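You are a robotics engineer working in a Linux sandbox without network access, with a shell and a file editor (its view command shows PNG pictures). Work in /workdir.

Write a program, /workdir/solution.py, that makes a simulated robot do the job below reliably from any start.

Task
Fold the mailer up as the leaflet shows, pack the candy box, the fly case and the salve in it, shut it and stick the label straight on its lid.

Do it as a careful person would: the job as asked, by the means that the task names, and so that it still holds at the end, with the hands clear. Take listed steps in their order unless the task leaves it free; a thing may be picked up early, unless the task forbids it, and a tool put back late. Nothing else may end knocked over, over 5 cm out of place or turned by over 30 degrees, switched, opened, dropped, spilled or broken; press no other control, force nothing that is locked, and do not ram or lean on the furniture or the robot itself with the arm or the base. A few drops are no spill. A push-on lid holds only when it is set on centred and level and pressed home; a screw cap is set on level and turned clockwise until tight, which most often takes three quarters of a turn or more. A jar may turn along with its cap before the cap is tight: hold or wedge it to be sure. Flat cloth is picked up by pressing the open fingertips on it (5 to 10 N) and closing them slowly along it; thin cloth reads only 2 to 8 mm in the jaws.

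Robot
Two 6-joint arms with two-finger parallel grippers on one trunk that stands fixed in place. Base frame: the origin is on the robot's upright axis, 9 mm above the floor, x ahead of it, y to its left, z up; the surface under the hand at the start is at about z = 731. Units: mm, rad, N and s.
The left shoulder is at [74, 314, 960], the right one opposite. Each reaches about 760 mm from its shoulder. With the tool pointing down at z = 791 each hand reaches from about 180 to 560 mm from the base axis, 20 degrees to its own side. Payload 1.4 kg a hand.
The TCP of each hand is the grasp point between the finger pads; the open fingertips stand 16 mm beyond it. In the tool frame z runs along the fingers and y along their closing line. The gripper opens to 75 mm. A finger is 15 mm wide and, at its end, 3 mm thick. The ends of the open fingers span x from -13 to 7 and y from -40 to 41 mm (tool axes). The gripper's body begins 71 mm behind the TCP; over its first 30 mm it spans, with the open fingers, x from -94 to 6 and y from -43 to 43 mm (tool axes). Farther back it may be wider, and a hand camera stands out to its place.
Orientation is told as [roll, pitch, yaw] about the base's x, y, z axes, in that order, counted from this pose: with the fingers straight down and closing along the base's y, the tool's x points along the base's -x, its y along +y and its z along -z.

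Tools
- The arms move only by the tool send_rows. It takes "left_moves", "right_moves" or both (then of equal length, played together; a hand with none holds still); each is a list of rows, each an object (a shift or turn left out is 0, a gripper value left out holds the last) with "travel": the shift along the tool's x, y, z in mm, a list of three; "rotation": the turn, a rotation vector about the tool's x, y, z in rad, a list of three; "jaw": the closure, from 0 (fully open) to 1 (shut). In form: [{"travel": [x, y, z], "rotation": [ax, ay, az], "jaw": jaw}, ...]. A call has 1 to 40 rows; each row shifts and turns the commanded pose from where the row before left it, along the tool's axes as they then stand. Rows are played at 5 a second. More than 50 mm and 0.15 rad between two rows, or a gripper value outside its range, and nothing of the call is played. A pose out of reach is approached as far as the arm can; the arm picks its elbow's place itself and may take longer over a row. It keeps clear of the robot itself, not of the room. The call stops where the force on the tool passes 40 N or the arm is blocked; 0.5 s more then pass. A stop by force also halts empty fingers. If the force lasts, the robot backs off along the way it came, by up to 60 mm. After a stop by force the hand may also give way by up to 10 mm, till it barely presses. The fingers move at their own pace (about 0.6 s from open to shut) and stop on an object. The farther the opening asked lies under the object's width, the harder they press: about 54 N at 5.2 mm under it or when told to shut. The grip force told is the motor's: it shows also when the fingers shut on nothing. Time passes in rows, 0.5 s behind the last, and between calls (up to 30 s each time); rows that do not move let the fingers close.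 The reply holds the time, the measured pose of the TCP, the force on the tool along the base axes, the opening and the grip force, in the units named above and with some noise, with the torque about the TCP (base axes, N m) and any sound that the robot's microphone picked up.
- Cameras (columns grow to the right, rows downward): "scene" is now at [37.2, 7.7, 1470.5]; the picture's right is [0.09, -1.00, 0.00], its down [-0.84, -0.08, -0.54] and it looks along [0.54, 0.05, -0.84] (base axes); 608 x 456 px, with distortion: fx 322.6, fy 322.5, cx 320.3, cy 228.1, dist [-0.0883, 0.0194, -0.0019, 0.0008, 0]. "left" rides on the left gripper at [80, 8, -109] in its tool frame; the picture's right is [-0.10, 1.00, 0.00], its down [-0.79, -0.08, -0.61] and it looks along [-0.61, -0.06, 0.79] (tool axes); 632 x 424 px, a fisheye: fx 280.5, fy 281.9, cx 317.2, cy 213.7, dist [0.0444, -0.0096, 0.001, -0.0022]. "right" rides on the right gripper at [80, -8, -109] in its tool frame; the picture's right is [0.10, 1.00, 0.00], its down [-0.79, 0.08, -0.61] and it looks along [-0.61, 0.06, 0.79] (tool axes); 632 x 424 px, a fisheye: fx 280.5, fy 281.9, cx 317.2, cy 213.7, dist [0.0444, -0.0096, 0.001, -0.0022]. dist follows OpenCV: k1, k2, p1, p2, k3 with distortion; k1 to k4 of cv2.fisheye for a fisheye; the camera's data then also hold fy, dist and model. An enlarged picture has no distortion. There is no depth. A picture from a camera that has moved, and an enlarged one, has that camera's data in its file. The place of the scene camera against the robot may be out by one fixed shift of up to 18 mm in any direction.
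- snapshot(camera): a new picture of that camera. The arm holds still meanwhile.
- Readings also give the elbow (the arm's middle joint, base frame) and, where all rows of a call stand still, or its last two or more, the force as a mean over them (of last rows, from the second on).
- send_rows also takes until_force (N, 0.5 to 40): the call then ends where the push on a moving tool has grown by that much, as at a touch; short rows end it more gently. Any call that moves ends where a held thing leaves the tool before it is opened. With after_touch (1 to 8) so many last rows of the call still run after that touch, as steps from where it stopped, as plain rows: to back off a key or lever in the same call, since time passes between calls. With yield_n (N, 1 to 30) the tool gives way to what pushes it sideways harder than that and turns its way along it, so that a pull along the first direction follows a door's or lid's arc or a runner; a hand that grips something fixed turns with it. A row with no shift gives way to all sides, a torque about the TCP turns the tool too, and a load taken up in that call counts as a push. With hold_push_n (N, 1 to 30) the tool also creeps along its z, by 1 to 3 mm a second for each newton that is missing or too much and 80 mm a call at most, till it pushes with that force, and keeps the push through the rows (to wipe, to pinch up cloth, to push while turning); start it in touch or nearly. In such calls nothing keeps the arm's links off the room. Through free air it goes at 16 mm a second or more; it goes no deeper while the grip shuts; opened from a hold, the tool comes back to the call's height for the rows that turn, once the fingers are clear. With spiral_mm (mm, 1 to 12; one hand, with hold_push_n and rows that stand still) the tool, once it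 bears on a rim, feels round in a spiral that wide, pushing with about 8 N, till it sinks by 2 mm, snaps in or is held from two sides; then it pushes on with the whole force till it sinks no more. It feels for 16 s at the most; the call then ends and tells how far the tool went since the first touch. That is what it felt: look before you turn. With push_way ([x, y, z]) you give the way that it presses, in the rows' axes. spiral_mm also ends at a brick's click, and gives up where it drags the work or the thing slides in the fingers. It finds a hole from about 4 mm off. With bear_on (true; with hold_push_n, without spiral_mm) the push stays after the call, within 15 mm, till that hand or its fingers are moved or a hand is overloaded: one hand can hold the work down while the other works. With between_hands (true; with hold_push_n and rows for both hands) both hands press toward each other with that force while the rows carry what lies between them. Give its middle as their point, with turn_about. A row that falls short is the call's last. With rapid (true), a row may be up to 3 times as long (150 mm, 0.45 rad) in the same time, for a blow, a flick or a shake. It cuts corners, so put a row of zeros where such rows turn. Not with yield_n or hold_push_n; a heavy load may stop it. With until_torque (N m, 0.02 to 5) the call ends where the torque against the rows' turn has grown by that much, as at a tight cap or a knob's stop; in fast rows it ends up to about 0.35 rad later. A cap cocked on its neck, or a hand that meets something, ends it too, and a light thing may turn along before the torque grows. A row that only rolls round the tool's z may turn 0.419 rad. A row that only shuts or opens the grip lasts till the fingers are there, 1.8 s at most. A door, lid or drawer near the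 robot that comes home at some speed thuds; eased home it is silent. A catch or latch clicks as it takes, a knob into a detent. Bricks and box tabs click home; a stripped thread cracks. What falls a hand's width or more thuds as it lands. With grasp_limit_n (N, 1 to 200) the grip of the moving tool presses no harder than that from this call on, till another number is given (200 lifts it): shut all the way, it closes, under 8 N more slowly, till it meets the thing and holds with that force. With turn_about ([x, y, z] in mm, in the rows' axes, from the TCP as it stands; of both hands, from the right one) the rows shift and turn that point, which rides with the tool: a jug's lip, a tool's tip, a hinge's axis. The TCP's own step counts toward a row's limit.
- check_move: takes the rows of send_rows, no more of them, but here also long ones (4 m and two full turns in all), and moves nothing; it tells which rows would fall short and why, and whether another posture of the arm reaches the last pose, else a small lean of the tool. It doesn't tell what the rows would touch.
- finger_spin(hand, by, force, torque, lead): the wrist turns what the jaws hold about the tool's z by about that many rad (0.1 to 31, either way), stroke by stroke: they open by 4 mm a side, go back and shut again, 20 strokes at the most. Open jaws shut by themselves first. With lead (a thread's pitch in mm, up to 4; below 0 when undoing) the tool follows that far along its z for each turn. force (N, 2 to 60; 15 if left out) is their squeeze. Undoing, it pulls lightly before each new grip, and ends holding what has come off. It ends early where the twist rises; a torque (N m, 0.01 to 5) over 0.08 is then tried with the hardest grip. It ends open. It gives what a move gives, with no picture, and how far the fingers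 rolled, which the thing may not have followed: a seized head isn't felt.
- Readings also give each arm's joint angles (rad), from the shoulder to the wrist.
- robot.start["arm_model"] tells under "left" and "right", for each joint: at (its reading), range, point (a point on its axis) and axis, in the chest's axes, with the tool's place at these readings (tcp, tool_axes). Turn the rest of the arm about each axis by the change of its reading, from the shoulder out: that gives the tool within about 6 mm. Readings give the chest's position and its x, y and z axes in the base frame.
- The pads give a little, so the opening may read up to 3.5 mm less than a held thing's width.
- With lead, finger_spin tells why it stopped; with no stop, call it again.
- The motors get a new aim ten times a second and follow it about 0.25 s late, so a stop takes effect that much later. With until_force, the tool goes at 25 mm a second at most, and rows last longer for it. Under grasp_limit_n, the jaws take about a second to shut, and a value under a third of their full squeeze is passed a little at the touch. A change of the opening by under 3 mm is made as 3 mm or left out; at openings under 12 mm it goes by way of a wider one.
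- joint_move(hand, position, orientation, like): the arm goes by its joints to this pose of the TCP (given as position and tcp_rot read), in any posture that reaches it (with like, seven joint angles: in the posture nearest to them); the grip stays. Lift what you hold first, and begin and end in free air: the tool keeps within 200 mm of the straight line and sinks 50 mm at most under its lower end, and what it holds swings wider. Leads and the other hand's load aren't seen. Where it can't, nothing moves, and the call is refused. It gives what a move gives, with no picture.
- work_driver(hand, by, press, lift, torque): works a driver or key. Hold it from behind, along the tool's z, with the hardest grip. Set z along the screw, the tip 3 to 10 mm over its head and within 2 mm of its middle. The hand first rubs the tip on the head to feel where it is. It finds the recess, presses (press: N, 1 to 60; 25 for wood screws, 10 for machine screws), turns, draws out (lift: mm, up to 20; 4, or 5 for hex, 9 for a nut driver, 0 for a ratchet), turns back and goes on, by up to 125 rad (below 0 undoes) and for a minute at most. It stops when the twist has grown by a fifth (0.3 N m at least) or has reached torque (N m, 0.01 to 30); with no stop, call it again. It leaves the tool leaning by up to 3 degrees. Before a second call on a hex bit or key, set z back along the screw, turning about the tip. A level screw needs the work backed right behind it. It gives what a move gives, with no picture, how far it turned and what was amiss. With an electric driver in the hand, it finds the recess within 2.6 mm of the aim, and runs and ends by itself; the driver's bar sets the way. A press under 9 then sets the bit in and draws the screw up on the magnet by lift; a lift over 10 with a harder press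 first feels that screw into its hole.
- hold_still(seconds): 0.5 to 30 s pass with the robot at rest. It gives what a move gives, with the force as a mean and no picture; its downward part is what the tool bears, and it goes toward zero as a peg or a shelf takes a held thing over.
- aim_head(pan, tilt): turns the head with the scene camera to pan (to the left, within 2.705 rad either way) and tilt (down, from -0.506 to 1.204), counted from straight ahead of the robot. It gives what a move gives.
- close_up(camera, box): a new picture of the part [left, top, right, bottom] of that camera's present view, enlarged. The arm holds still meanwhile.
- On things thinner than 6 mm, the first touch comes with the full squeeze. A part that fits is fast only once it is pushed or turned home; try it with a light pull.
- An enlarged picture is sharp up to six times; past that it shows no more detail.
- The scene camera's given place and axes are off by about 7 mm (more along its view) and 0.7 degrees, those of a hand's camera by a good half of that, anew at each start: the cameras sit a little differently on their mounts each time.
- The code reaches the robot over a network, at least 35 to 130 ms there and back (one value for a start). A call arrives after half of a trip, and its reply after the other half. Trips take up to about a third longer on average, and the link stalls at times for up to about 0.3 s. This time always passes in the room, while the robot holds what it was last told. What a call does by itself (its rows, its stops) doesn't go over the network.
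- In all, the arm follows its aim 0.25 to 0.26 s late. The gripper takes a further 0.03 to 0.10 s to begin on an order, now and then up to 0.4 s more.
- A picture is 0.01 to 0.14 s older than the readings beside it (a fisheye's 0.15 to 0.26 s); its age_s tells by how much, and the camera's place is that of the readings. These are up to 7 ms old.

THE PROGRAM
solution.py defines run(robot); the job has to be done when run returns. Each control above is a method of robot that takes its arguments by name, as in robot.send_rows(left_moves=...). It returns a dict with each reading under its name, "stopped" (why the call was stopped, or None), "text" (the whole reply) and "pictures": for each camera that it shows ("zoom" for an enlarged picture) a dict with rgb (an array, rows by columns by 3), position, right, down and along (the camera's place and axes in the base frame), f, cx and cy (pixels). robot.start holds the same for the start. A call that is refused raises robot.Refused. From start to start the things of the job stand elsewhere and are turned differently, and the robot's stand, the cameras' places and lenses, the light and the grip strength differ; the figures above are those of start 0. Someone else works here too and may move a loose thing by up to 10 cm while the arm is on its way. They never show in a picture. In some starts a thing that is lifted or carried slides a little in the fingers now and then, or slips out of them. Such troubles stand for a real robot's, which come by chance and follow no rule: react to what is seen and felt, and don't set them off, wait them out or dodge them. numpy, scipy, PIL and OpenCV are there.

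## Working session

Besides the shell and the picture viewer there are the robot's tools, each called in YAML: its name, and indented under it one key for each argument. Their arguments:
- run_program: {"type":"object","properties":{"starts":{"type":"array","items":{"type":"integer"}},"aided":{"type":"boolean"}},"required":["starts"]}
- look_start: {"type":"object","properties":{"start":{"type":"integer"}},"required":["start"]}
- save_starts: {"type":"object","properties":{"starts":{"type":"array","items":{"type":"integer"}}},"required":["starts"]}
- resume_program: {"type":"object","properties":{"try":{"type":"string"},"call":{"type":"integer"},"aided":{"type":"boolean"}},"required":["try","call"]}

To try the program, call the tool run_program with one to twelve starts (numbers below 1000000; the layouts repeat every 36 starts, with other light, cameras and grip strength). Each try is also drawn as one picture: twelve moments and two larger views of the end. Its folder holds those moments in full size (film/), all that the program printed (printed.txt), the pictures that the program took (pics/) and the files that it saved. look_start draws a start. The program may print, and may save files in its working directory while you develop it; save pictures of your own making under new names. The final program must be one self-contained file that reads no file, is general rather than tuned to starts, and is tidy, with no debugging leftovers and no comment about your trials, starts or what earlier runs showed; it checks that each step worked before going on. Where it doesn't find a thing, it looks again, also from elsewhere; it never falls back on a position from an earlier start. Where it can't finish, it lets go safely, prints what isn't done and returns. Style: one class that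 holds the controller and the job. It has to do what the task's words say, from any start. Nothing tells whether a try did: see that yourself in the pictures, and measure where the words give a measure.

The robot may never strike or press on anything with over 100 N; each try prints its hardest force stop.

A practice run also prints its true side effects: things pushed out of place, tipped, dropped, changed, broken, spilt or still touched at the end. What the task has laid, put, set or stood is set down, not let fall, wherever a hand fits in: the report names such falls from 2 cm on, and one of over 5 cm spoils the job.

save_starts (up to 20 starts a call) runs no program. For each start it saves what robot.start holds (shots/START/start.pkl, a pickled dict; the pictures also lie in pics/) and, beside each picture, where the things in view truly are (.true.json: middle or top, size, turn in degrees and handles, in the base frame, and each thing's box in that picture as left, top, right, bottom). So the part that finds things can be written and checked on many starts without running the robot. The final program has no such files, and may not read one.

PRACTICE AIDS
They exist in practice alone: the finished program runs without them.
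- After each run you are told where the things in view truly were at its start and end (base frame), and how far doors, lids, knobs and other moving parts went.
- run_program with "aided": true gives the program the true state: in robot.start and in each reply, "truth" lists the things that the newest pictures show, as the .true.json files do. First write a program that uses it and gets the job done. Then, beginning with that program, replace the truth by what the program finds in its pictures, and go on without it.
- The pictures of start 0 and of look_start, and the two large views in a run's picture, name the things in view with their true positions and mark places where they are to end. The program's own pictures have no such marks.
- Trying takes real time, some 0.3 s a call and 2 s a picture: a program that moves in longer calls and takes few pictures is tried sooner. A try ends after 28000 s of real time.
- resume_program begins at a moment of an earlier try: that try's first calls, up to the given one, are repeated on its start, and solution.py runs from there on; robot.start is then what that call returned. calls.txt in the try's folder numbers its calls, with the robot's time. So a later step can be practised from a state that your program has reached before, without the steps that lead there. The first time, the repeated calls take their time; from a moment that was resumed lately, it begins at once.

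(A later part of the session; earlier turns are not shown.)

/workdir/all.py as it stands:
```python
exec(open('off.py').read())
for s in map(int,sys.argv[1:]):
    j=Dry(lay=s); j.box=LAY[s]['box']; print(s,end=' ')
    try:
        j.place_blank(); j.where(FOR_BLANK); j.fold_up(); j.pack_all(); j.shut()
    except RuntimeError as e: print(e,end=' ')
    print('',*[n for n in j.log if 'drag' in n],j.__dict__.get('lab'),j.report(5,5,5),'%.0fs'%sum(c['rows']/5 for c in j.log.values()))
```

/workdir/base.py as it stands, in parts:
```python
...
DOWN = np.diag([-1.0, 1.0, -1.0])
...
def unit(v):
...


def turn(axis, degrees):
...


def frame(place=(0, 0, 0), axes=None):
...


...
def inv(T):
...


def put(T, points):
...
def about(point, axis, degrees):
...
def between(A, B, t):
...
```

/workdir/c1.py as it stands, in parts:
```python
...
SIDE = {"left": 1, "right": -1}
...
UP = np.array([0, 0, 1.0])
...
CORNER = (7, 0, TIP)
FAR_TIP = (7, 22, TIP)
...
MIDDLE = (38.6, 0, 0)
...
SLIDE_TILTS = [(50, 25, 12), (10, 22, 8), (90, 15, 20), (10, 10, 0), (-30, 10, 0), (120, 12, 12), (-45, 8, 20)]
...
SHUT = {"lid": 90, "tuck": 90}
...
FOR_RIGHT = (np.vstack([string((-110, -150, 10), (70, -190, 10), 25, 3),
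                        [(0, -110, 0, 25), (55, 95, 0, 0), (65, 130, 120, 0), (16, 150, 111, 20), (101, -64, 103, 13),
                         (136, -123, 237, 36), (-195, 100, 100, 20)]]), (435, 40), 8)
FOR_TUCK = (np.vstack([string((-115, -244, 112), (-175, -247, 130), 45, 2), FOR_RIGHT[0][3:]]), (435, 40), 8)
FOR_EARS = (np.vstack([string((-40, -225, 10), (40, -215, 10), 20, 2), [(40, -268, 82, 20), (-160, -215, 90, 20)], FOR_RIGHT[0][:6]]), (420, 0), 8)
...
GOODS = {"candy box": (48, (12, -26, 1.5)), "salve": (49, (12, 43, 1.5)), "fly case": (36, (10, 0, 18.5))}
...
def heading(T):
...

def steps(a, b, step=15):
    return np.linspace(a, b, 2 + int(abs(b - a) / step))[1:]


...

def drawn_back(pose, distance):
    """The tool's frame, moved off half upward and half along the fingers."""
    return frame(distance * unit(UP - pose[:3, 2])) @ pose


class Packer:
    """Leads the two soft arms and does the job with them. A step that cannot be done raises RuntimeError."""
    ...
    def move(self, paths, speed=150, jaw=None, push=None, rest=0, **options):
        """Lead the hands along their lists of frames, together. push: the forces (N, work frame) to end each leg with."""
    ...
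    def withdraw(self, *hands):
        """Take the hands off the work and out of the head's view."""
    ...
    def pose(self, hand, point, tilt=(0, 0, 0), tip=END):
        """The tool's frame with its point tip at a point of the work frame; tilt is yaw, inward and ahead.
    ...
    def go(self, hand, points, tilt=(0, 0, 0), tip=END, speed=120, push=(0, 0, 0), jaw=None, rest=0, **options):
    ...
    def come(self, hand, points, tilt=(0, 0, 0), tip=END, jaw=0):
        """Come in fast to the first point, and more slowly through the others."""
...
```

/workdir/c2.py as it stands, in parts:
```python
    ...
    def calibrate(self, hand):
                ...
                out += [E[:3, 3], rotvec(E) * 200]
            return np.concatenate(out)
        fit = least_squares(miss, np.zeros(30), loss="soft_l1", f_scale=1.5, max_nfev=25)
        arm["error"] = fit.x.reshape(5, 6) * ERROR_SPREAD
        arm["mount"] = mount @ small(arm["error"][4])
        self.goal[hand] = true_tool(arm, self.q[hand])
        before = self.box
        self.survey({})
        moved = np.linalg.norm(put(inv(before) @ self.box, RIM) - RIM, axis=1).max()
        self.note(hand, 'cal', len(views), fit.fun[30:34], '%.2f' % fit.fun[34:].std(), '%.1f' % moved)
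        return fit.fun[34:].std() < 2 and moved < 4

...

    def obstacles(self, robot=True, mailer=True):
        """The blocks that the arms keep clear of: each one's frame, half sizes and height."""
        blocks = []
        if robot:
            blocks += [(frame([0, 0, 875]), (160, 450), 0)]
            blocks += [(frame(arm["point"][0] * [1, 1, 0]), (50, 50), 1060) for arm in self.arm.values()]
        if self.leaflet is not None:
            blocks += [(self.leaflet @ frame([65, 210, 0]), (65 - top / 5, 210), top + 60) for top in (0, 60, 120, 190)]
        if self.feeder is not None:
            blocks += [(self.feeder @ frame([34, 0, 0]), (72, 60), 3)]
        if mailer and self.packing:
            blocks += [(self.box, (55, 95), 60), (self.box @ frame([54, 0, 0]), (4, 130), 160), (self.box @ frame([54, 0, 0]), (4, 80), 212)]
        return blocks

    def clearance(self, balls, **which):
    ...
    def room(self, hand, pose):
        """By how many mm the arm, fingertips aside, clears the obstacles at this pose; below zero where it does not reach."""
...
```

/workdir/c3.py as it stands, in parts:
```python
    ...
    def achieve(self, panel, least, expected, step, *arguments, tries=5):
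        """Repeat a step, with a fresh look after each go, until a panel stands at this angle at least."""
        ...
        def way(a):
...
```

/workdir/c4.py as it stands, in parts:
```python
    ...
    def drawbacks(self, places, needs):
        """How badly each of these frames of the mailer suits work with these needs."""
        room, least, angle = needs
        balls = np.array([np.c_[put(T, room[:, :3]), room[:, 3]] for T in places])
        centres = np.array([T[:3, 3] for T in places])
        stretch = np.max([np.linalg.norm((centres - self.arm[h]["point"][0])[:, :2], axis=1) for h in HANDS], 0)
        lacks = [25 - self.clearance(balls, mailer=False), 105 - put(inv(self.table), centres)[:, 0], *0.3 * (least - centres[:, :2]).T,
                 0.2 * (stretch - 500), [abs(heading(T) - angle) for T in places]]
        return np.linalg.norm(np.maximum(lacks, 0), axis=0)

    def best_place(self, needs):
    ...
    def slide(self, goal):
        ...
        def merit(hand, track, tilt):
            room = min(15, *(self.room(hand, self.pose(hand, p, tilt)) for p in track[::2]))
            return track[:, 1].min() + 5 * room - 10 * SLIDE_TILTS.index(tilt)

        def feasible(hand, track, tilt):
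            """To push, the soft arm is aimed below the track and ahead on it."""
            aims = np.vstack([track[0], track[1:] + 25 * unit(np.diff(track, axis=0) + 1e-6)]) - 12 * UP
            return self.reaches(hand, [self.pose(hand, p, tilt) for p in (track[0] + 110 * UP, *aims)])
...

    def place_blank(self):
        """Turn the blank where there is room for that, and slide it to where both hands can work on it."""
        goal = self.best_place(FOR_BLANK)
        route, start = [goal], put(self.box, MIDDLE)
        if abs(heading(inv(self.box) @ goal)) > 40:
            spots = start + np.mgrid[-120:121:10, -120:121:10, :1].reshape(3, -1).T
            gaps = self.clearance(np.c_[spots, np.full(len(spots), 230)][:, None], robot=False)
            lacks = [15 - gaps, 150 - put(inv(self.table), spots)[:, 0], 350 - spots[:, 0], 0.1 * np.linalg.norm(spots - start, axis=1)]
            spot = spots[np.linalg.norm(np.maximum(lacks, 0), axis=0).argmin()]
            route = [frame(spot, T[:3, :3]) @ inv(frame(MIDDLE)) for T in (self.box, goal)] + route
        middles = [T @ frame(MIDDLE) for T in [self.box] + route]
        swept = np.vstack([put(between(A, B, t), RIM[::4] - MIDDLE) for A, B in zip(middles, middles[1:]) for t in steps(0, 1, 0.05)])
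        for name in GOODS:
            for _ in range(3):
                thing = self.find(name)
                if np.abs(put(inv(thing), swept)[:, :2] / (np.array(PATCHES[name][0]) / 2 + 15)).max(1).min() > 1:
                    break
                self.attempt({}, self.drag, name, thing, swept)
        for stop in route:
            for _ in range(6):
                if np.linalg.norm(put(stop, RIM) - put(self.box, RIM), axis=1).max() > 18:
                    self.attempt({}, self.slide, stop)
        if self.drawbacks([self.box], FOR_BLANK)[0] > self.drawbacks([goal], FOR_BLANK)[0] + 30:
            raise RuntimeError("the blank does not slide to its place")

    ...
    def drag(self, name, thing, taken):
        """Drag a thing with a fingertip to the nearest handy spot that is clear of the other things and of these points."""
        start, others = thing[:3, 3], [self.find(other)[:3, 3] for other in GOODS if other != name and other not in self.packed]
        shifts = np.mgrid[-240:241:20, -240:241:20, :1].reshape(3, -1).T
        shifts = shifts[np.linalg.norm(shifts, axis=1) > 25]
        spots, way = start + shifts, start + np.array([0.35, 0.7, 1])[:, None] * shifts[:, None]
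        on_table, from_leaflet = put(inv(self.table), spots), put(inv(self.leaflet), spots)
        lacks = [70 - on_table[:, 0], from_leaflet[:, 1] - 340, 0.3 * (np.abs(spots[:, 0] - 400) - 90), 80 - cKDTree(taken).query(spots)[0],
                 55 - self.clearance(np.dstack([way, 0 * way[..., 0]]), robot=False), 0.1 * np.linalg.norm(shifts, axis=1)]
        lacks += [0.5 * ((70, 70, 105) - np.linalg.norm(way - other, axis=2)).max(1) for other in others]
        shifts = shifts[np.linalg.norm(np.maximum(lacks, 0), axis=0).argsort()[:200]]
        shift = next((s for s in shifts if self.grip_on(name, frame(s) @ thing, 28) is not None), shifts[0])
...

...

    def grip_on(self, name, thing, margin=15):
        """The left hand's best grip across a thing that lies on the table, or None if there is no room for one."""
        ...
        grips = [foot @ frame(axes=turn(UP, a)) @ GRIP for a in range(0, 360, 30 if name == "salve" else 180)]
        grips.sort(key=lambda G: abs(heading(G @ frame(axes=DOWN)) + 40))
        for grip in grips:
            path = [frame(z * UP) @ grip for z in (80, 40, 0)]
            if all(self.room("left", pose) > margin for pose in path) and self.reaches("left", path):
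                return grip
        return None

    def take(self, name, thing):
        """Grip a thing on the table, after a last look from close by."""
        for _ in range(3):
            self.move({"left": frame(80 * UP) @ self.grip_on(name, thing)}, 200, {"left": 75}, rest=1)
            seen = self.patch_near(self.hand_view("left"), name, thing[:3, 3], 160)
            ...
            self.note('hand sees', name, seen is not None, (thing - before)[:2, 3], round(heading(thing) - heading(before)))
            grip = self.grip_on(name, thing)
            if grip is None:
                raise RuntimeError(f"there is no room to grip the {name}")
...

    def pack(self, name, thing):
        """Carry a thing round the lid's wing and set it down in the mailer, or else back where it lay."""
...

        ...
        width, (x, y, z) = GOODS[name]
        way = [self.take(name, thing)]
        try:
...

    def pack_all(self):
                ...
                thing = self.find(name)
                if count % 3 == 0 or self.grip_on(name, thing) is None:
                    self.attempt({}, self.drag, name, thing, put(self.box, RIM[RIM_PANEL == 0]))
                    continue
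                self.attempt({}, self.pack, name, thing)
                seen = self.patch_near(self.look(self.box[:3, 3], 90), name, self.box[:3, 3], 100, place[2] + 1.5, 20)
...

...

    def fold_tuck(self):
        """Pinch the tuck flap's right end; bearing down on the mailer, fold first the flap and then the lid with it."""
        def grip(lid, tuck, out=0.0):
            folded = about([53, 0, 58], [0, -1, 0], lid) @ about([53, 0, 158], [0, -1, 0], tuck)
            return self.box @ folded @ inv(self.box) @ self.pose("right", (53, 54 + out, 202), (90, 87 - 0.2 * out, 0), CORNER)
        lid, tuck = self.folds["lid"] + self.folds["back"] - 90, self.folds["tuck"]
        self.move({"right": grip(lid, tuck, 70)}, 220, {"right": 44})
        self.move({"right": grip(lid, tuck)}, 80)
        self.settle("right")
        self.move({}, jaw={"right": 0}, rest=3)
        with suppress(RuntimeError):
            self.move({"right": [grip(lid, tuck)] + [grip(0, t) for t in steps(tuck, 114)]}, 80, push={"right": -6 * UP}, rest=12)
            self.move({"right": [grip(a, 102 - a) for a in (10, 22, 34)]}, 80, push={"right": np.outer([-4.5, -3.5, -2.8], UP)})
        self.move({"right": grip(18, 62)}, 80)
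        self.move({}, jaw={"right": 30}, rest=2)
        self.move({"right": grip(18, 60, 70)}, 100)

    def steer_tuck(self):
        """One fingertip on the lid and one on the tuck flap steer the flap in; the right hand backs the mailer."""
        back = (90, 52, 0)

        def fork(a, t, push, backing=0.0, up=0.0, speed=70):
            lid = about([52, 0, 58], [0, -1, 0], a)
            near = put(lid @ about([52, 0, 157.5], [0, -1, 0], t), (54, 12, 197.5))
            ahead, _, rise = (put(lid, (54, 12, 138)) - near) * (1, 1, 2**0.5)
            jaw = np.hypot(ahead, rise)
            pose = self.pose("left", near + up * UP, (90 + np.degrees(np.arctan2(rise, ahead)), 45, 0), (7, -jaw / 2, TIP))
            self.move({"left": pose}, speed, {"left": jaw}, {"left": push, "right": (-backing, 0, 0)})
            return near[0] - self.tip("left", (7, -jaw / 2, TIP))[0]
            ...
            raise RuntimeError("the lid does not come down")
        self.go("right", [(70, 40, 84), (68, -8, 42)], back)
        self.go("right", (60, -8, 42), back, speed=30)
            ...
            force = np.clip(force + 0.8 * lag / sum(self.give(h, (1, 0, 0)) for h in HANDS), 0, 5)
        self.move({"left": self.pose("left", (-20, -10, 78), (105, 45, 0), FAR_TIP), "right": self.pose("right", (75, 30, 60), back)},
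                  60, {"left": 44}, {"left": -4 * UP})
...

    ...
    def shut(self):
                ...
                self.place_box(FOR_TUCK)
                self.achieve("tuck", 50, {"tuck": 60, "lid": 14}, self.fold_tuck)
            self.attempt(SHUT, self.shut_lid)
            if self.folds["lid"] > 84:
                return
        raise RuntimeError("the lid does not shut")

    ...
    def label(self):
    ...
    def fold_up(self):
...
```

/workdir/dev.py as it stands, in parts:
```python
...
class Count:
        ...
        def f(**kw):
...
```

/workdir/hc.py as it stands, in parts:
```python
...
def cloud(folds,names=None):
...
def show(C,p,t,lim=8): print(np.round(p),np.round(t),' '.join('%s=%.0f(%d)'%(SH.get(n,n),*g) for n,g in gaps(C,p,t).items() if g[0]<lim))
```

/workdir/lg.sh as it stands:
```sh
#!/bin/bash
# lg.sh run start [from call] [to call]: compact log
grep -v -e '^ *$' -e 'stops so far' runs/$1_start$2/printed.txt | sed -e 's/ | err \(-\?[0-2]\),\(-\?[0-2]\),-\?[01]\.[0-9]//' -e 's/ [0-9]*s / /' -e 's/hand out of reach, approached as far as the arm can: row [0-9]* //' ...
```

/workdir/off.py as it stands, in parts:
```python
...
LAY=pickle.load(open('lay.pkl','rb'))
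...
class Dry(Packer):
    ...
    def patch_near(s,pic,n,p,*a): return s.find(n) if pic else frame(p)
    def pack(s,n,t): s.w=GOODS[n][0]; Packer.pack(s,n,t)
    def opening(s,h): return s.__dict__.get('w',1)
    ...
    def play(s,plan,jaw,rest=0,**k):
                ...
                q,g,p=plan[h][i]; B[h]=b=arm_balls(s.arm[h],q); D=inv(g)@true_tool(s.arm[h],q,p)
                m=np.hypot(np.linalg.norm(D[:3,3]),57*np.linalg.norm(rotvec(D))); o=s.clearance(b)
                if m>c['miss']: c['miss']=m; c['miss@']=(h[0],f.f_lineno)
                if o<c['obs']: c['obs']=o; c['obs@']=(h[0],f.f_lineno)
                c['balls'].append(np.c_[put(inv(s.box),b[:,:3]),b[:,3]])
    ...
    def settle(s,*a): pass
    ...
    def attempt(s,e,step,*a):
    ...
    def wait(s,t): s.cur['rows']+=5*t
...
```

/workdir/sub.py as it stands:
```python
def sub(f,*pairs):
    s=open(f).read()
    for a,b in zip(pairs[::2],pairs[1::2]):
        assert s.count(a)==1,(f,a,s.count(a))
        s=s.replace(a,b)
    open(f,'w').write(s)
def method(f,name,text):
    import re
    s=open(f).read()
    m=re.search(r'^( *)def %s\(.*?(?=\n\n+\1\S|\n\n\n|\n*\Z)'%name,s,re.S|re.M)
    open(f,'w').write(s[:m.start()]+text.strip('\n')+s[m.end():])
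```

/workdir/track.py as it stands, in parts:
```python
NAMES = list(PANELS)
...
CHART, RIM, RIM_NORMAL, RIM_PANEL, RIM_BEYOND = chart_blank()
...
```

```bash
cd /workdir && cat > /tmp/p.py <<'E'
from sub import *
sub('c1.py','''45, 2), FOR_RIGHT[0][3:]]), (435, 40), 8)''','''45, 2), [(66, -151, 57, 20)], FOR_RIGHT[0][3:]]), (435, 40), 8)''',
'''def steps(a, b''','''def apart(A, B):
    """The longest way that a point of the flat blank has to go from one frame to the other."""
    return np.linalg.norm(put(A, RIM) - put(B, RIM), axis=1).max()


def steps(a, b''')
sub('c2.py','''        moved = np.linalg.norm(put(inv(before) @ self.box, RIM) - RIM, axis=1).max()
''','',"'%.1f' % moved)","'%.1f' % apart(before, self.box))","and moved < 4","and apart(before, self.box) < 4",
'''    def obstacles(self''','''    def inset(self, points):
        """How far these points lie inside the table, which reaches at least as far back as the leaflet."""
        x = put(inv(self.table), points)[..., 0]
        return np.minimum(x, put(inv(self.table) @ self.leaflet, (130, 0, 0))[0] - x)

    def obstacles(self''')
sub('c4.py','''            return track[:, 1].min() + 5 * room - 10 * SLIDE_TILTS.index(tilt)
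''','''            overhang = max(25 - self.inset(put(self.work, track * [1, SIDE[hand], 1])).min(), 0)
            return track[:, 1].min() + 5 * room - 10 * overhang - 10 * SLIDE_TILTS.index(tilt)
''','track[1:] + 25 * unit','track[1:] + 35 * unit',
'''    def place_blank(self):''','''    def slide_to(self, goal, slack):
        """Stroke after stroke, till the blank is there or has twice failed to move."""
        idle = 0
        for _ in range(7):
            before = self.box
            if idle == 2 or apart(before, goal) < slack:
                return
            self.attempt({}, self.slide, goal)
            idle += apart(before, self.box) < 4

    def turning_spot(self):
        """The nearest place for the blank's middle at which it can turn right round."""
        start = put(self.box, MIDDLE)
        spots = start + np.mgrid[-120:121:10, -120:121:10, :1].reshape(3, -1).T
        gaps = self.clearance(np.c_[spots, np.full(len(spots), 230)][:, None], robot=False)
        lacks = [15 - gaps, 150 - put(inv(self.table), spots)[:, 0], 60 - self.inset(spots), 350 - spots[:, 0],
                 0.1 * np.linalg.norm(spots - start, axis=1)]
        return spots[shortfall(lacks).argmin()]

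    def place_blank(self):''',
'''        route, start = [goal], put(self.box, MIDDLE)
''','''        route = [goal]
''',
'''            spots = start + np.mgrid[-120:121:10, -120:121:10, :1].reshape(3, -1).T
            gaps = self.clearance(np.c_[spots, np.full(len(spots), 230)][:, None], robot=False)
            lacks = [15 - gaps, 150 - put(inv(self.table), spots)[:, 0], 350 - spots[:, 0], 0.1 * np.linalg.norm(spots - start, axis=1)]
            spot = spots[np.linalg.norm(np.maximum(lacks, 0), axis=0).argmin()]
''','''            spot = self.turning_spot()
''',
'''            for _ in range(6):
                if np.linalg.norm(put(stop, RIM) - put(self.box, RIM), axis=1).max() > 18:
                    self.attempt({}, self.slide, stop)
''','''            self.slide_to(stop, 18 if stop is goal else 35)
''',
'return np.linalg.norm(np.maximum(lacks, 0), axis=0)\n','return shortfall(lacks)\n',
'shifts[np.linalg.norm(np.maximum(lacks, 0), axis=0).argsort()','shifts[shortfall(lacks).argsort()',
'''        on_table, from_leaflet = put(inv(self.table), spots), put(inv(self.leaflet), spots)
        lacks = [70 - on_table[:, 0], from_leaflet[:, 1] - 340, 0.3 * (np.abs(spots[:, 0] - 400) - 90), 80 - cKDTree(taken).query(spots)[0],
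                 55 - self.clearance(np.dstack([way, 0 * way[..., 0]]), robot=False), 0.1 * np.linalg.norm(shifts, axis=1)]
''','''        lacks = [70 - self.inset(spots), put(inv(self.leaflet), spots)[:, 1] - 340, 0.3 * (np.abs(spots[:, 0] - 400) - 90),
                 80 - cKDTree(taken).query(spots)[0], 55 - self.clearance(np.dstack([way, 0 * way[..., 0]]), robot=False),
                 0.1 * np.linalg.norm(shifts, axis=1)]
''',
'''            path = [frame(z * UP) @ grip for z in (80, 40, 0)]
            if all(''','''            path = [frame(z * UP) @ grip for z in (80, 40, 0)]
            path = [between(self.goal["left"], path[0], t) for t in (0.25, 0.5, 0.75)] + path
            if all(''',
'''            grip = self.grip_on(name, thing)
            if grip is None:''','''            grip = self.grip_on(name, thing, 7)
            if grip is None:''',
'''    def take(self, name, thing):''','''    def take(self, name, thing, grip):''',
'''frame(80 * UP) @ self.grip_on(name, thing)}''','''frame(80 * UP) @ grip}''',
'''    def pack(self, name, thing):''','''    def pack(self, name, thing, grip):''',
'self.take(name, thing)','self.take(name, thing, grip)',
'''                if count % 3 == 0 or self.grip_on(name, thing) is None:''','''                grip = self.grip_on(name, thing, 15)
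                if grip is None or count % 3 == 0:''',
'self.attempt({}, self.pack, name, thing)','self.attempt({}, self.pack, name, thing, grip)',
'thing, margin=15):','thing, margin):')
sub('c1.py','''def steps(a, b''','''def shortfall(lacks):
    """One measure for several demands, each of which lacks so many mm (or is met, below zero)."""
    return np.linalg.norm(np.maximum(lacks, 0), axis=0)


def steps(a, b''')
sub('off.py','def pack(s,n,t): s.w=GOODS[n][0]; Packer.pack(s,n,t)','def pack(s,n,*a): s.w=GOODS[n][0]; Packer.pack(s,n,*a)','o=s.clearance(b)','o=s.clearance(b,robot=False,mailer=False) if s.feeder is not None else 99')
E
PYTHONPATH=. python3 /tmp/p.py; (python3 all.py $(seq 0 17) > o1.txt &  python3 all.py $(seq 18 35) > o2.txt; wait); cat o1.txt o2.txt | sed -e 's/([-0-9,|]*)\(([-0-9,|]*)\)\+/\1/g' -e 's/[cfs] \[[^]]*\] \[[^]]*\]//g' -e 's/\(([-0-9,|]*)\)\+/\1/g' -e 's/ None//' | cut -c1-200
```

```text
0 (436,72,8|6) dragf  1025s
1 (428,48,8|2) dragf crease_wall-:m8,o-30 nudge_wallsl:o-4 fold_wingl:o4 1011s
2 (420,80,2|9) dragf crease_wall-:m5 fold_tuck:m5 1036s
3 (428,48,8|2) crease_wall-:m6,o1 nudge_wallsl:o-6 fold_wingl:o2 997s
4 (428,64,8|4) dragc  997s
5 (436,40,8|1) drags  1071s
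6 (468,0,8|12) drags dragf dragc fold_tuck:m12 1027s
7 (420,32,8|6) lift_back:m17 bend_back:m12 1013s
8 (428,64,8|10) dragc crease_wall-:m8 nudge_wallsl:o-3 1031s
9 (420,48,8|5)  983s
10 (412,88,8|8) dragc dragf crease_wall-:m9,o-3 nudge_wallsl:o-3 fold_wingl:o1 1006s
11 (468,0,8|12) dragc fold_tuck:m12 996s
12 (436,40,8|1) dragc slide:o2 1074s
13 (420,32,8|5) dragc lift_back:m9 1009s
14 (412,72,8|7) dragc dragf  1001s
15 (444,32,-0|8) dragf fold_tuck:m5 990s
16 (436,40,8|1) dragc dragf  1043s
17 (436,40,8|1) dragc drags  1018s
18 (436,40,8|1)<J packc l [0.2, 1.1, 1.5, 1.5, 0.0, 2.1]>(436,40,8|1) dragc packc:m170,o-18 1082s
19 (436,40,8|1) drags  1006s
20 (420,120,2|13) dragc drags slide:o4 crease_wall-:m6,o2 fold_earl1:o4 nudge_wallsl:o-9 fold_tuck:m6 shut_lid:m8 1112s
21 (444,40,8|3) drags  1013s
22 (420,72,8|6) dragc dragf crease_wall-:o-4 crease_wall1:o-11 nudge_wallsl:o-1 1074s
23 (436,48,8|2) dragc  1005s
24 (436,40,8|1) dragf crease_wall-:m7 1080s
25 (420,56,8|5) drags dragc  1001s
26 (412,128,2|15) drags fold_tuck:m6 shut_lid:m9,o-16 1058s
27 (436,40,8|1) dragc drags dragf crease_wall-:m7 1060s
28 (420,88,2|10) dragc crease_wall-:m6,o-19 fold_tuck:m6 1085s
29 (436,32,-0|8) dragf fold_tuck:m6 983s
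30 (412,72,8|7) dragc dragf  1016s
31 (436,40,8|1) dragc drags crease_wall-:m7 1026s
32 (428,64,8|4) drags dragc crease_wall-:m5 1050s
33 (420,104,8|9) dragc dragf raise_innerl:o-14 crease_wall1:o1 lift_back:o-2 fold_earl1:o4 nudge_wallsl:o-15 1033s
34 (420,40,2|8) drags dragc lift_back:m11 bend_back:m6 fold_tuck:m6 1037s
35 (436,40,8|1) dragc  1003s
```

```bash
cd /workdir && cat > /tmp/p.py <<'E'
from sub import *
sub('c4.py','''        grips.sort(key=lambda G: abs(heading(G @ frame(axes=DOWN)) + 40))
        for grip in grips:
''','''        twists = [abs(heading(G @ frame(axes=DOWN)) + 40) for G in grips]
        for grip in (grips[k] for k in np.argsort(twists) if twists[k] < 115):
''')
sub('off.py',"c['obs@']=(h[0],f.f_lineno)","k=int(np.argmin([s.clearance(x[None],robot=False,mailer=False) for x in b])) if o<5 else 0; c['obs@']=(h[0],f.f_code.co_name,f.f_lineno-f.f_code.co_firstlineno,k,np.r_[put(inv(s.box),b[k,:3]),b[k,3]].round().tolist())")
E
PYTHONPATH=. python3 /tmp/p.py; cat > /tmp/a2.py <<'E'
exec(open('off.py').read())
Dry.where=lambda s,r:None
for s in map(int,sys.argv[1:]):
    j=Dry(lay=s); j.box=LAY[s]['box']; j.note=lambda *a:None
    j.place_blank(); j.fold_up(); j.pack_all(); j.shut()
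    for n,c in j.log.items():
        if c['obs']<-3 or c['miss']>20: print(s,n,round(c['obs']),c['obs@'],round(c['miss']))
E
(python3 /tmp/a2.py 1 26 18 20 > o1.txt & python3 /tmp/a2.py 28 33 22 3 > o2.txt; wait); cat o1.txt o2.txt
```

```text
1 crease_wall- -30 ('l', 'withdraw', 4, 49, [151.0, 197.0, 253.0, 36.0]) 8
1 nudge_wallsl -4 ('l', 'reach_behind_lid', 5, 40, [146.0, 207.0, 230.0, 13.0]) 0
26 shut_lid -16 ('r', 'steer_tuck', 27, 10, [75.0, -189.0, 75.0, 20.0]) 9
20 nudge_wallsl -9 ('l', 'leave_lid', 2, 36, [120.0, 265.0, 254.0, 13.0]) 0
28 crease_wall- -19 ('l', 'withdraw', 4, 49, [150.0, 190.0, 254.0, 36.0]) 6
33 raise_innerl -14 ('l', 'raise_inner', 11, 49, [88.0, 200.0, 182.0, 36.0]) 0
33 nudge_wallsl -15 ('l', 'leave_lid', 2, 36, [120.0, 221.0, 242.0, 13.0]) 0
22 crease_wall- -4 ('l', 'crease_wall', 23, 49, [118.0, 140.0, 197.0, 36.0]) 0
22 crease_wall1 -11 ('l', 'crease_wall', 19, 49, [135.0, 142.0, 260.0, 36.0]) 0
3 nudge_wallsl -6 ('l', 'leave_lid', 2, 40, [144.0, 228.0, 248.0, 13.0]) 0
```

```bash
cd /workdir && cat > /tmp/p.py <<'E'
from sub import *
sub('c4.py','[(70, 40, 84), (68, -8, 42)]','[(70, 16, 84), (68, -8, 42)]','(75, 30, 60), back','(75, 16, 72), back')
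method('c1.py','drawn_back','''
def drawn_back(pose, distance):
    """The tool's frame, moved off half upward and half along the fingers, but never away from the robot."""
    x, y, z = UP - pose[:3, 2]
    return frame(distance * unit([min(x, 0), y, z])) @ pose
''')
E
PYTHONPATH=. python3 /tmp/p.py; python3 /tmp/a2.py 1 26 28 ; cat > /tmp/a3.py <<'E'
exec(open('off.py').read())
for s in range(36):
    j=Dry(lay=s); j.box=j.work=j.best_place(FOR_TUCK)
    def grip(lid, tuck, out=0.0):
        folded = about([53, 0, 58], [0, -1, 0], lid) @ about([53, 0, 158], [0, -1, 0], tuck)
        return j.box @ folded @ inv(j.box) @ j.pose("right", (53, 54 + out, 202), (90, 87 - 0.2 * out, 0), CORNER)
    print(s,j.box[:2,3],[round(j.room('right',grip(*a))) for a in ((0,0),(0,114),(34,68),(53,48),(53,48,70))],end=' | ')
E
python3 /tmp/a3.py
```

```text
1 crease_wall- -16 ('l', 'withdraw', 4, 49, [136.0, 199.0, 255.0, 36.0]) 5
1 nudge_wallsl -4 ('l', 'reach_behind_lid', 5, 40, [146.0, 207.0, 230.0, 13.0]) 0
28 crease_wall- -16 ('l', 'crease_wall', 17, 49, [158.0, 177.0, 234.0, 36.0]) 3
0 [436.  72.] [77, -57, -58, -59, -56] | 1 [428.  48.] [100, -56, -57, -57, -56] | 2 [420.  80.] [97, -61, -63, -64, -58] | 3 [436.  40.] [48, -56, -56, -56, -57] | 4 [428.  40.] [38, -56, -56, -57, -57] | 5 [436.  40.] [61, -56, -56, -56, -56] | 6 [468.  32.] [131, -55, -55, -55, -54] | 7 [420.  56.] [57, -57, -58, -58, -57] | 8 [420.  72.] [72, -58, -59, -59, -56] | 9 [436.  40.] [108, -56, -56, -56, -56] | 10 [436.  40.] [62, -56, -56, -56, -56] | 11 [460.  40.] [129, -55, -56, -56, -54] | 12 [436.  40.] [123, -56, -56, -56, -56] | 13 [436.  40.] [57, -56, -56, -56, -56] | 14 [436.  40.] [72, -56, -56, -56, -56] | 15 [444.  40.] [69, -55, -56, -56, -56] | 16 [436.  40.] [124, -56, -56, -56, -57] |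 17 [436.  40.] [123, -56, -56, -56, -56] | 18 [436.  40.] [124, -56, -56, -56, -56] | 19 [436.  40.] [124, -56, -56, -56, -56] | 20 [420. 120.] [84, -64, -66, -66, -59] | 21 [444.  40.] [114, -55, -56, -56, -56] | 22 [420.  72.] [119, -58, -59, -59, -56] | 23 [436.  48.] [123, -56, -57, -57, -55] | 24 [436.  40.] [123, -56, -56, -56, -56] | 25 [436.  40.] [96, -56, -56, -56, -56] | 26 [412. 128.] [34, -64, -66, -67, -60] | 27 [436.  40.] [115, -56, -56, -56, -56] | 28 [420.  88.] [68, -62, -64, -64, -59] | 29 [436.  40.] [60, -56, -56, -56, -57] | 30 [436.  40.] [72, -56, -56, -56, -55] | 31 [436.  40.] [124, -56, -56, -56, -56] | 32 [436.  40.] [36, -56, -56, -56, -55] | 33 [428.  64.] [41, -57, -58, -58, -57] | 34 [428.  56.] [43, -57, -57, -58, -57] | 35 [436.  40.] [60, -56, -56, -56, -55] | 
```

```bash
cd /workdir && cat > /tmp/p.py <<'E'
from sub import *
method('c4.py','fold_tuck','''
    def fold_tuck(self):
        """Pinch the tuck flap's right end; bearing down on the mailer, fold first the flap and then the lid with it.

        A lid that is too far down for the flap to go in is first raised again, while the left hand holds the mailer."""
        def grip(lid, tuck, out=0.0):
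            folded = about([53, 0, 58], [0, -1, 0], lid) @ about([53, 0, 158], [0, -1, 0], tuck)
            return self.box @ folded @ inv(self.box) @ self.pose("right", (53, 54 + out, 202), (90, 87 - 0.2 * out, 0), CORNER)
        lid, tuck = self.folds["lid"] + self.folds["back"] - 90, self.folds["tuck"]
        self.move({"right": grip(lid, tuck, 70)}, 220, {"right": 44})
        self.move({"right": grip(lid, tuck)}, 80)
        self.settle("right")
        self.move({}, jaw={"right": 0}, rest=3)
        with suppress(RuntimeError):
            if lid > 30:
                self.come("left", [(-50, 150, 130), (-36, 92, 72)], (90, 45, 20))
                self.go("left", (-36, 89, 60), (90, 45, 20), speed=30, push=-7 * UP)
                angles = steps(lid, -5)
                pulls = [3.5 * turn([0, -1, 0], a)[:, 0] for a in angles]
                self.move({"right": [grip(a, lid + tuck - a) for a in angles]}, 60, push={"right": pulls}, rest=25)
                lid, tuck = 0, lid + tuck
            self.move({"right": [grip(lid, tuck)] + [grip(0, t) for t in steps(tuck, 114)]}, 80, push={"right": -6 * UP}, rest=12)
            self.withdraw("left")
            self.move({"right": [grip(a, 102 - a) for a in (10, 22, 34)]}, 80, push={"right": np.outer([-4.5, -3.5, -2.8], UP)})
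        self.move({"right": grip(18, 62)}, 80)
        self.move({}, jaw={"right": 30}, rest=2)
        self.move({"right": grip(18, 60, 70)}, 100)
''')
sub('c4.py','''                self.achieve("tuck", 50, {"tuck": 60, "lid": 14}, self.fold_tuck)
''','''                self.achieve("tuck", 50, {"tuck": 60, "lid": 14}, self.fold_tuck)
            elif 42 < self.folds["lid"] < 64:
                self.attempt({"tuck": 60, "lid": 25}, self.fold_tuck)
''')
E
PYTHONPATH=. python3 /tmp/p.py; ls runs/095_start96/*tuck*.state; cat hc.py | head -30; cat > e.py <<'E'
def exp(j):
    if j.folds['tuck']>30:
        def botch():
            tilt=(85,35,0)
            j.come('left',[(-20,90,230),(35,0,190)],tilt,FAR_TIP,44)
            j.go('left',[(32,0,150),(10,0,135),(-10,0,105),(-28,0,60)],tilt,FAR_TIP,40,np.outer([-1,-3,-4,-8],UP))
            j.wait(10)
            j.go("left", [(-28, 0, 68), (-70, 20, 110), (-70, 200, 140)], tilt, FAR_TIP)
        j.attempt(SHUT,botch)
    j.shut(); j.label()
E
```

```text
runs/095_start96/777_fold_tuck.state
exec(open('off.py').read())
def cloud(folds,names=None):
    F=panel_frames(folds); out={}
    for n,(_,_,_,o) in PANELS.items():
        o=np.array(o,np.float32); lo,hi=o.min(0),o.max(0)
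        P=[(x,y,1.5) for x in np.linspace(lo[0],hi[0],2+int((hi[0]-lo[0])/3)) for y in np.linspace(lo[1],hi[1],2+int((hi[1]-lo[1])/3)) if cv2.pointPolygonTest(o,(float(x),float(y)),True)>=-0.1]
        out[n]=cKDTree(put(F[n],P))
    return out
def gaps(C,point,tilt,tip=END):
    T=frame(point,lean(-tilt[0],-tilt[1],tilt[2]))@frame(np.multiply(tip,-1))
    B=put(T,HAND_BALLS[:,:3]); out={}
    for n,t in C.items():
        d=t.query(B)[0]-HAND_BALLS[:,3]-1.5; out[n]=(d.min(),int(d.argmin()))
    d=B[:,2]-HAND_BALLS[:,3]; out['table']=(d.min(),int(d.argmin()))
    return out
def show(C,p,t,lim=8): print(np.round(p),np.round(t),' '.join('%s=%.0f(%d)'%(SH.get(n,n),*g) for n,g in gaps(C,p,t).items() if g[0]<lim))
```

```bash
cd /workdir && cat > /tmp/h.py <<'E'
exec(open('hc.py').read())
base={n:89.5 for n in NAMES[1:]}; base.update({'left wing':96,'right wing':96})
for lid,tuck in ((53,48),(30,71),(0,114)):
    C=cloud({**base,'lid':lid,'tuck':tuck})
    for t in ((90,45,20),(90,52,25),(60,40,35),(30,35,40)): show(C,(-36,89,61),t)
j=Dry(lay=24,x=436,y=45,a=5); j.folds.update(lid=53,tuck=48,back=90); j.attempt({},j.fold_tuck); print({k:v for k,v in j.log['fold_tuck'].items() if k!='balls'})
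E
python3 /tmp/h.py
```

```text
[-36  89  61] [90 45 20] F=6(11) tuck=2(20) Lfe=6(11) Lw=6(11) Lo=-0(11) Lt=1(11) Li=1(11)
[-36  89  61] [90 52 25] F=5(11) tuck=7(20) Lfe=5(11) Lw=7(11) Lo=-1(11) Lt=1(11) Li=0(11)
[-36  89  61] [60 40 35] F=5(11) tuck=5(20) Lfe=5(11) Lw=6(11) Lo=-0(11) Lt=1(11) Li=0(11)
[-36  89  61] [30 35 40] F=5(11) Lfe=6(11) Lw=6(11) Lo=-0(11) Lt=1(11) Li=0(11)
[-36  89  61] [90 45 20] F=6(11) Lfe=6(11) Lo=-0(11) Lt=1(11) Li=1(11)
[-36  89  61] [90 52 25] F=5(11) Lfe=5(11) Lo=-1(11) Lt=1(11) Li=0(11)
[-36  89  61] [60 40 35] F=5(11) Lfe=5(11) Lo=-0(11) Lt=1(11) Li=0(11)
[-36  89  61] [30 35 40] F=5(11) Lfe=6(11) Lo=-0(11) Lt=1(11) Li=0(11)
[-36  89  61] [90 45 20] F=6(11) Lfe=6(11) Lo=-0(11) Lt=1(11) Li=1(11)
[-36  89  61] [90 52 25] F=5(11) Lfe=5(11) Lo=-1(11) Lt=1(11) Li=0(11)
[-36  89  61] [60 40 35] F=5(11) Lfe=5(11) Lo=-0(11) Lt=1(11) Li=0(11)
[-36  89  61] [30 35 40] F=5(11) Lfe=6(11) Lo=-0(11) Lt=1(11) Li=0(11)
{'miss': np.float64(16.213272329232677), 'gap': 99, 'obs': np.float64(80.83047191803611), 'rows': 217, 'miss@': ('r', 1602), 'obs@': ('r', 'fold_tuck', 8, 0, [-202.0, -259.0, 189.0, 33.0])}
```

```bash
cd /workdir && cat > /tmp/p.py <<'E'
from sub import *
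sub('c4.py','''                self.come("left", [(-50, 150, 130), (-36, 92, 72)], (90, 45, 20))
                self.go("left", (-36, 89, 60), (90, 45, 20), speed=30, push=-7 * UP)
''','''                self.come("left", [(-50, 150, 130), (-36, 90, 70)], (70, 45, 30), CORNER)
                self.go("left", (-36, 89, 60), (70, 45, 30), CORNER, 30, -7 * UP)
''','grip(a, lid + tuck - a) for','grip(a, tuck) for','lid, tuck = 0, lid + tuck','lid = 0')
E
PYTHONPATH=. python3 /tmp/p.py; python3 /tmp/h.py | tail -1; python3 mk.py e.py 095_start96 777 095_start98 724
```

```text
{'miss': np.float64(16.213272329232677), 'gap': 99, 'obs': np.float64(80.83047191803611), 'rows': 212, 'miss@': ('r', 1602), 'obs@': ('r', 'fold_tuck', 8, 0, [-202.0, -259.0, 189.0, 33.0])}
resume runs/095_start96/777_fold_tuck.state
resume runs/095_start98/724_fold_wing_r.state
```

resume_program:
  try: "095_start96"
  call: 777
  aided: true

```text
start 96: the program ran to its end; ended at 1419 s after 69 calls; force stops 0; side effects: none; picture: runs/096_start96/film.png
truly, at the start (base frame, mm): mailer middle [486.0, -141.0, 745.0], turned 122.0 degrees; candy box middle [474.0, 316.0, 752.0], turned 177.0 degrees; mailer inside top [483.0, -143.0, 747.0], turned 122.0 degrees; fly case middle [572.0, 164.0, 752.0], turned -65.0 degrees; salve middle [572.0, 287.0, 752.0], turned 165.0 degrees; label middle [425.0, -437.0, 819.0], turned -78.0 degrees; mailer right lid wing middle [296.0, -137.0, 745.0], turned to 0.0 degrees (shut 90.0, open 0.0); mailer right back ear middle [360.0, -87.0, 745.0], turned to 0.0 degrees (shut 90.0, open 0.0); mailer lid middle [350.0, -225.0, 745.0], turned to -0.0 degrees (shut 90.0, open 0.0); mailer tuck flap middle [286.0, -264.0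, 745.0], turned to -0.0 degrees (shut 90.0, open 0.0); mailer back wall middle [418.0, -184.0, 745.0], turned to -0.0 degrees (shut 90.0, open 0.0); mailer right outer wall middle [422.0, -37.0, 745.0], turned to -0.0 degrees (shut 90.0, open 0.0); mailer right wall top middle [405.0, -10.0, 745.0], turned to -0.0 degrees (shut 90.0, open 0.0); mailer right inner wall middle [389.0, 17.0, 745.0], turned to -0.0 degrees (shut 90.0, open 0.0); mailer left lid wing middle [404.0, -313.0, 745.0], turned to 0.0 degrees (shut 90.0, open 0.0); mailer left back ear middle [478.0, -279.0, 745.0], turned to 0.0 degrees (shut 90.0, open 0.0)
truly, at the end (base frame, mm): mailer middle [433.0, 50.0, 745.0], turned -81.0 degrees; candy box middle [450.0, 21.0, 755.0], turned 100.0 degrees; mailer inside top [437.0, 51.0, 747.0], turned -81.0 degrees; salve middle [438.0, 94.0, 755.0], turned 54.0 degrees; label middle [444.0, 33.0, 836.0], turned -80.0 degrees; mailer tuck flap middle [378.0, 41.0, 855.0], turned to 48.6 degrees (shut 90.0, open 0.0); mailer right lid wing middle [443.0, -27.0, 815.0], turned to 100.0 degrees (shut 90.0, open 0.0); mailer right wall top middle [448.0, -39.0, 803.0], turned to 87.8 degrees (shut 90.0, open 0.0); mailer right front ear middle [419.0, -43.0, 773.0], turned to 89.5 degrees (shut 90.0, open 0.0); mailer lid middle [442.0, 52.0, 832.0], turned to 53.5 degrees (shut 90.0, open 0.0); mailer right outer wall middle [448.0, -42.0, 775.0], turned to 89.5 degrees (shut 90.0, open 0.0); mailer right inner wall middle [447.0, -35.0, 775.0], turned to 91.5 degrees (shut 90.0, open 0.0); mailer front wall middle [383.0, 42.0, 774.0], turned to 90.8 degrees (shut 90.0, open 0.0); mailer right back ear middle [476.0, -34.0, 772.0], turned to 89.5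 degrees (shut 90.0, open 0.0); mailer left lid wing middle [418.0, 128.0, 815.0], turned to 97.3 degrees (shut 90.0, open 0.0); mailer back wall middle [483.0, 59.0, 774.0], turned to 91.2 degrees (shut 90.0, open 0.0)
truly, parts that move: mailer right lid wing turns from 90 (shut) to 0 (open) degrees: 0 at the start, -13.8 to 171.4 on the way, 100 at the end; mailer right back ear turns from 90 (shut) to 0 (open) degrees: 0 at the start, -35.4 to 171.9 on the way, 89.5 at the end; mailer lid turns from 90 (shut) to 0 (open) degrees: -0 at the start, -3.7 to 86.8 on the way, 53.5 at the end; mailer tuck flap turns from 90 (shut) to 0 (open) degrees: -0 at the start, -0.4 to 107.6 on the way, 48.6 at the end; mailer back wall turns from 90 (shut) to 0 (open) degrees: -0 at the start, -0.1 to 150.2 on the way, 91.2 at the end; mailer right outer wall turns from 90 (shut) to 0 (open) degrees: -0 at the start, -0 to 90.5 on the way, 89.5 at the end; mailer right wall top turns from 90 (shut) to 0 (open) degrees: -0 at the start, -0 to 93.1 on the way, 87.8 at the end; mailer right inner wall turns from 90 (shut) to 0 (open) degrees: -0 at the start, -0.1 to 135.7 on the way, 91.5 at the end
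```

```bash
cd /workdir && ./lg.sh 096 96 | tail -60; ls runs/096_start96; cat e.py
```

```text
[784 botch] lid=53~95 tuck=48~86 | err -3,-0,-0.1 at 425,48,9
[791 shut_lid] lid=54~85 tuck=47~81 at 425,48,9
  # label by -1 0 0
  # hand sees label (array([-3.6,  2. ,  4.8]), 0.3)
  # held (array([ 7. , -2.2]), -0.6)
[819 stick_label_-_0] lid=54~86 tuck=48~81 at 431,49,9
  # held None
[836 lay_label_-_0] lid=54~85 tuck=49~84 at 429,49,9
EXC RuntimeError('the label is not to be seen') [('exp', 1917), ('label', 1767), ('find', 1045)]
784_botch.state
791_shut_lid.state
819_stick_label_-_0.state
836_lay_label_-_0.state
calls.txt
film
film.png
pics
printed.txt
solution.py
trace.txt
v_784_botch.pkl
v_784_botch.png
v_791_shut_lid.pkl
v_791_shut_lid.png
v_795_hand_r.pkl
v_795_hand_r.png
v_806_held.pkl
v_806_held.png
v_819_stick_label_-_0.pkl
v_819_stick_label_-_0.png
v_823_held.pkl
v_823_held.png
v_836_lay_label_-_0.pkl
v_836_lay_label_-_0.png
v_840_hand_r.pkl
v_840_hand_r.png
v_842_hand_r.pkl
v_842_hand_r.png
v_844_hand_r.pkl
v_844_hand_r.png
v_846_hand_r.pkl
v_846_hand_r.png
def exp(j):
    if j.folds['tuck']>30:
        def botch():
            tilt=(85,35,0)
            j.come('left',[(-20,90,230),(35,0,190)],tilt,FAR_TIP,44)
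            j.go('left',[(32,0,150),(10,0,135),(-10,0,105),(-28,0,60)],tilt,FAR_TIP,40,np.outer([-1,-3,-4,-8],UP))
            j.wait(10)
            j.go("left", [(-28, 0, 68), (-70, 20, 110), (-70, 200, 140)], tilt, FAR_TIP)
        j.attempt(SHUT,botch)
    j.shut(); j.label()
```

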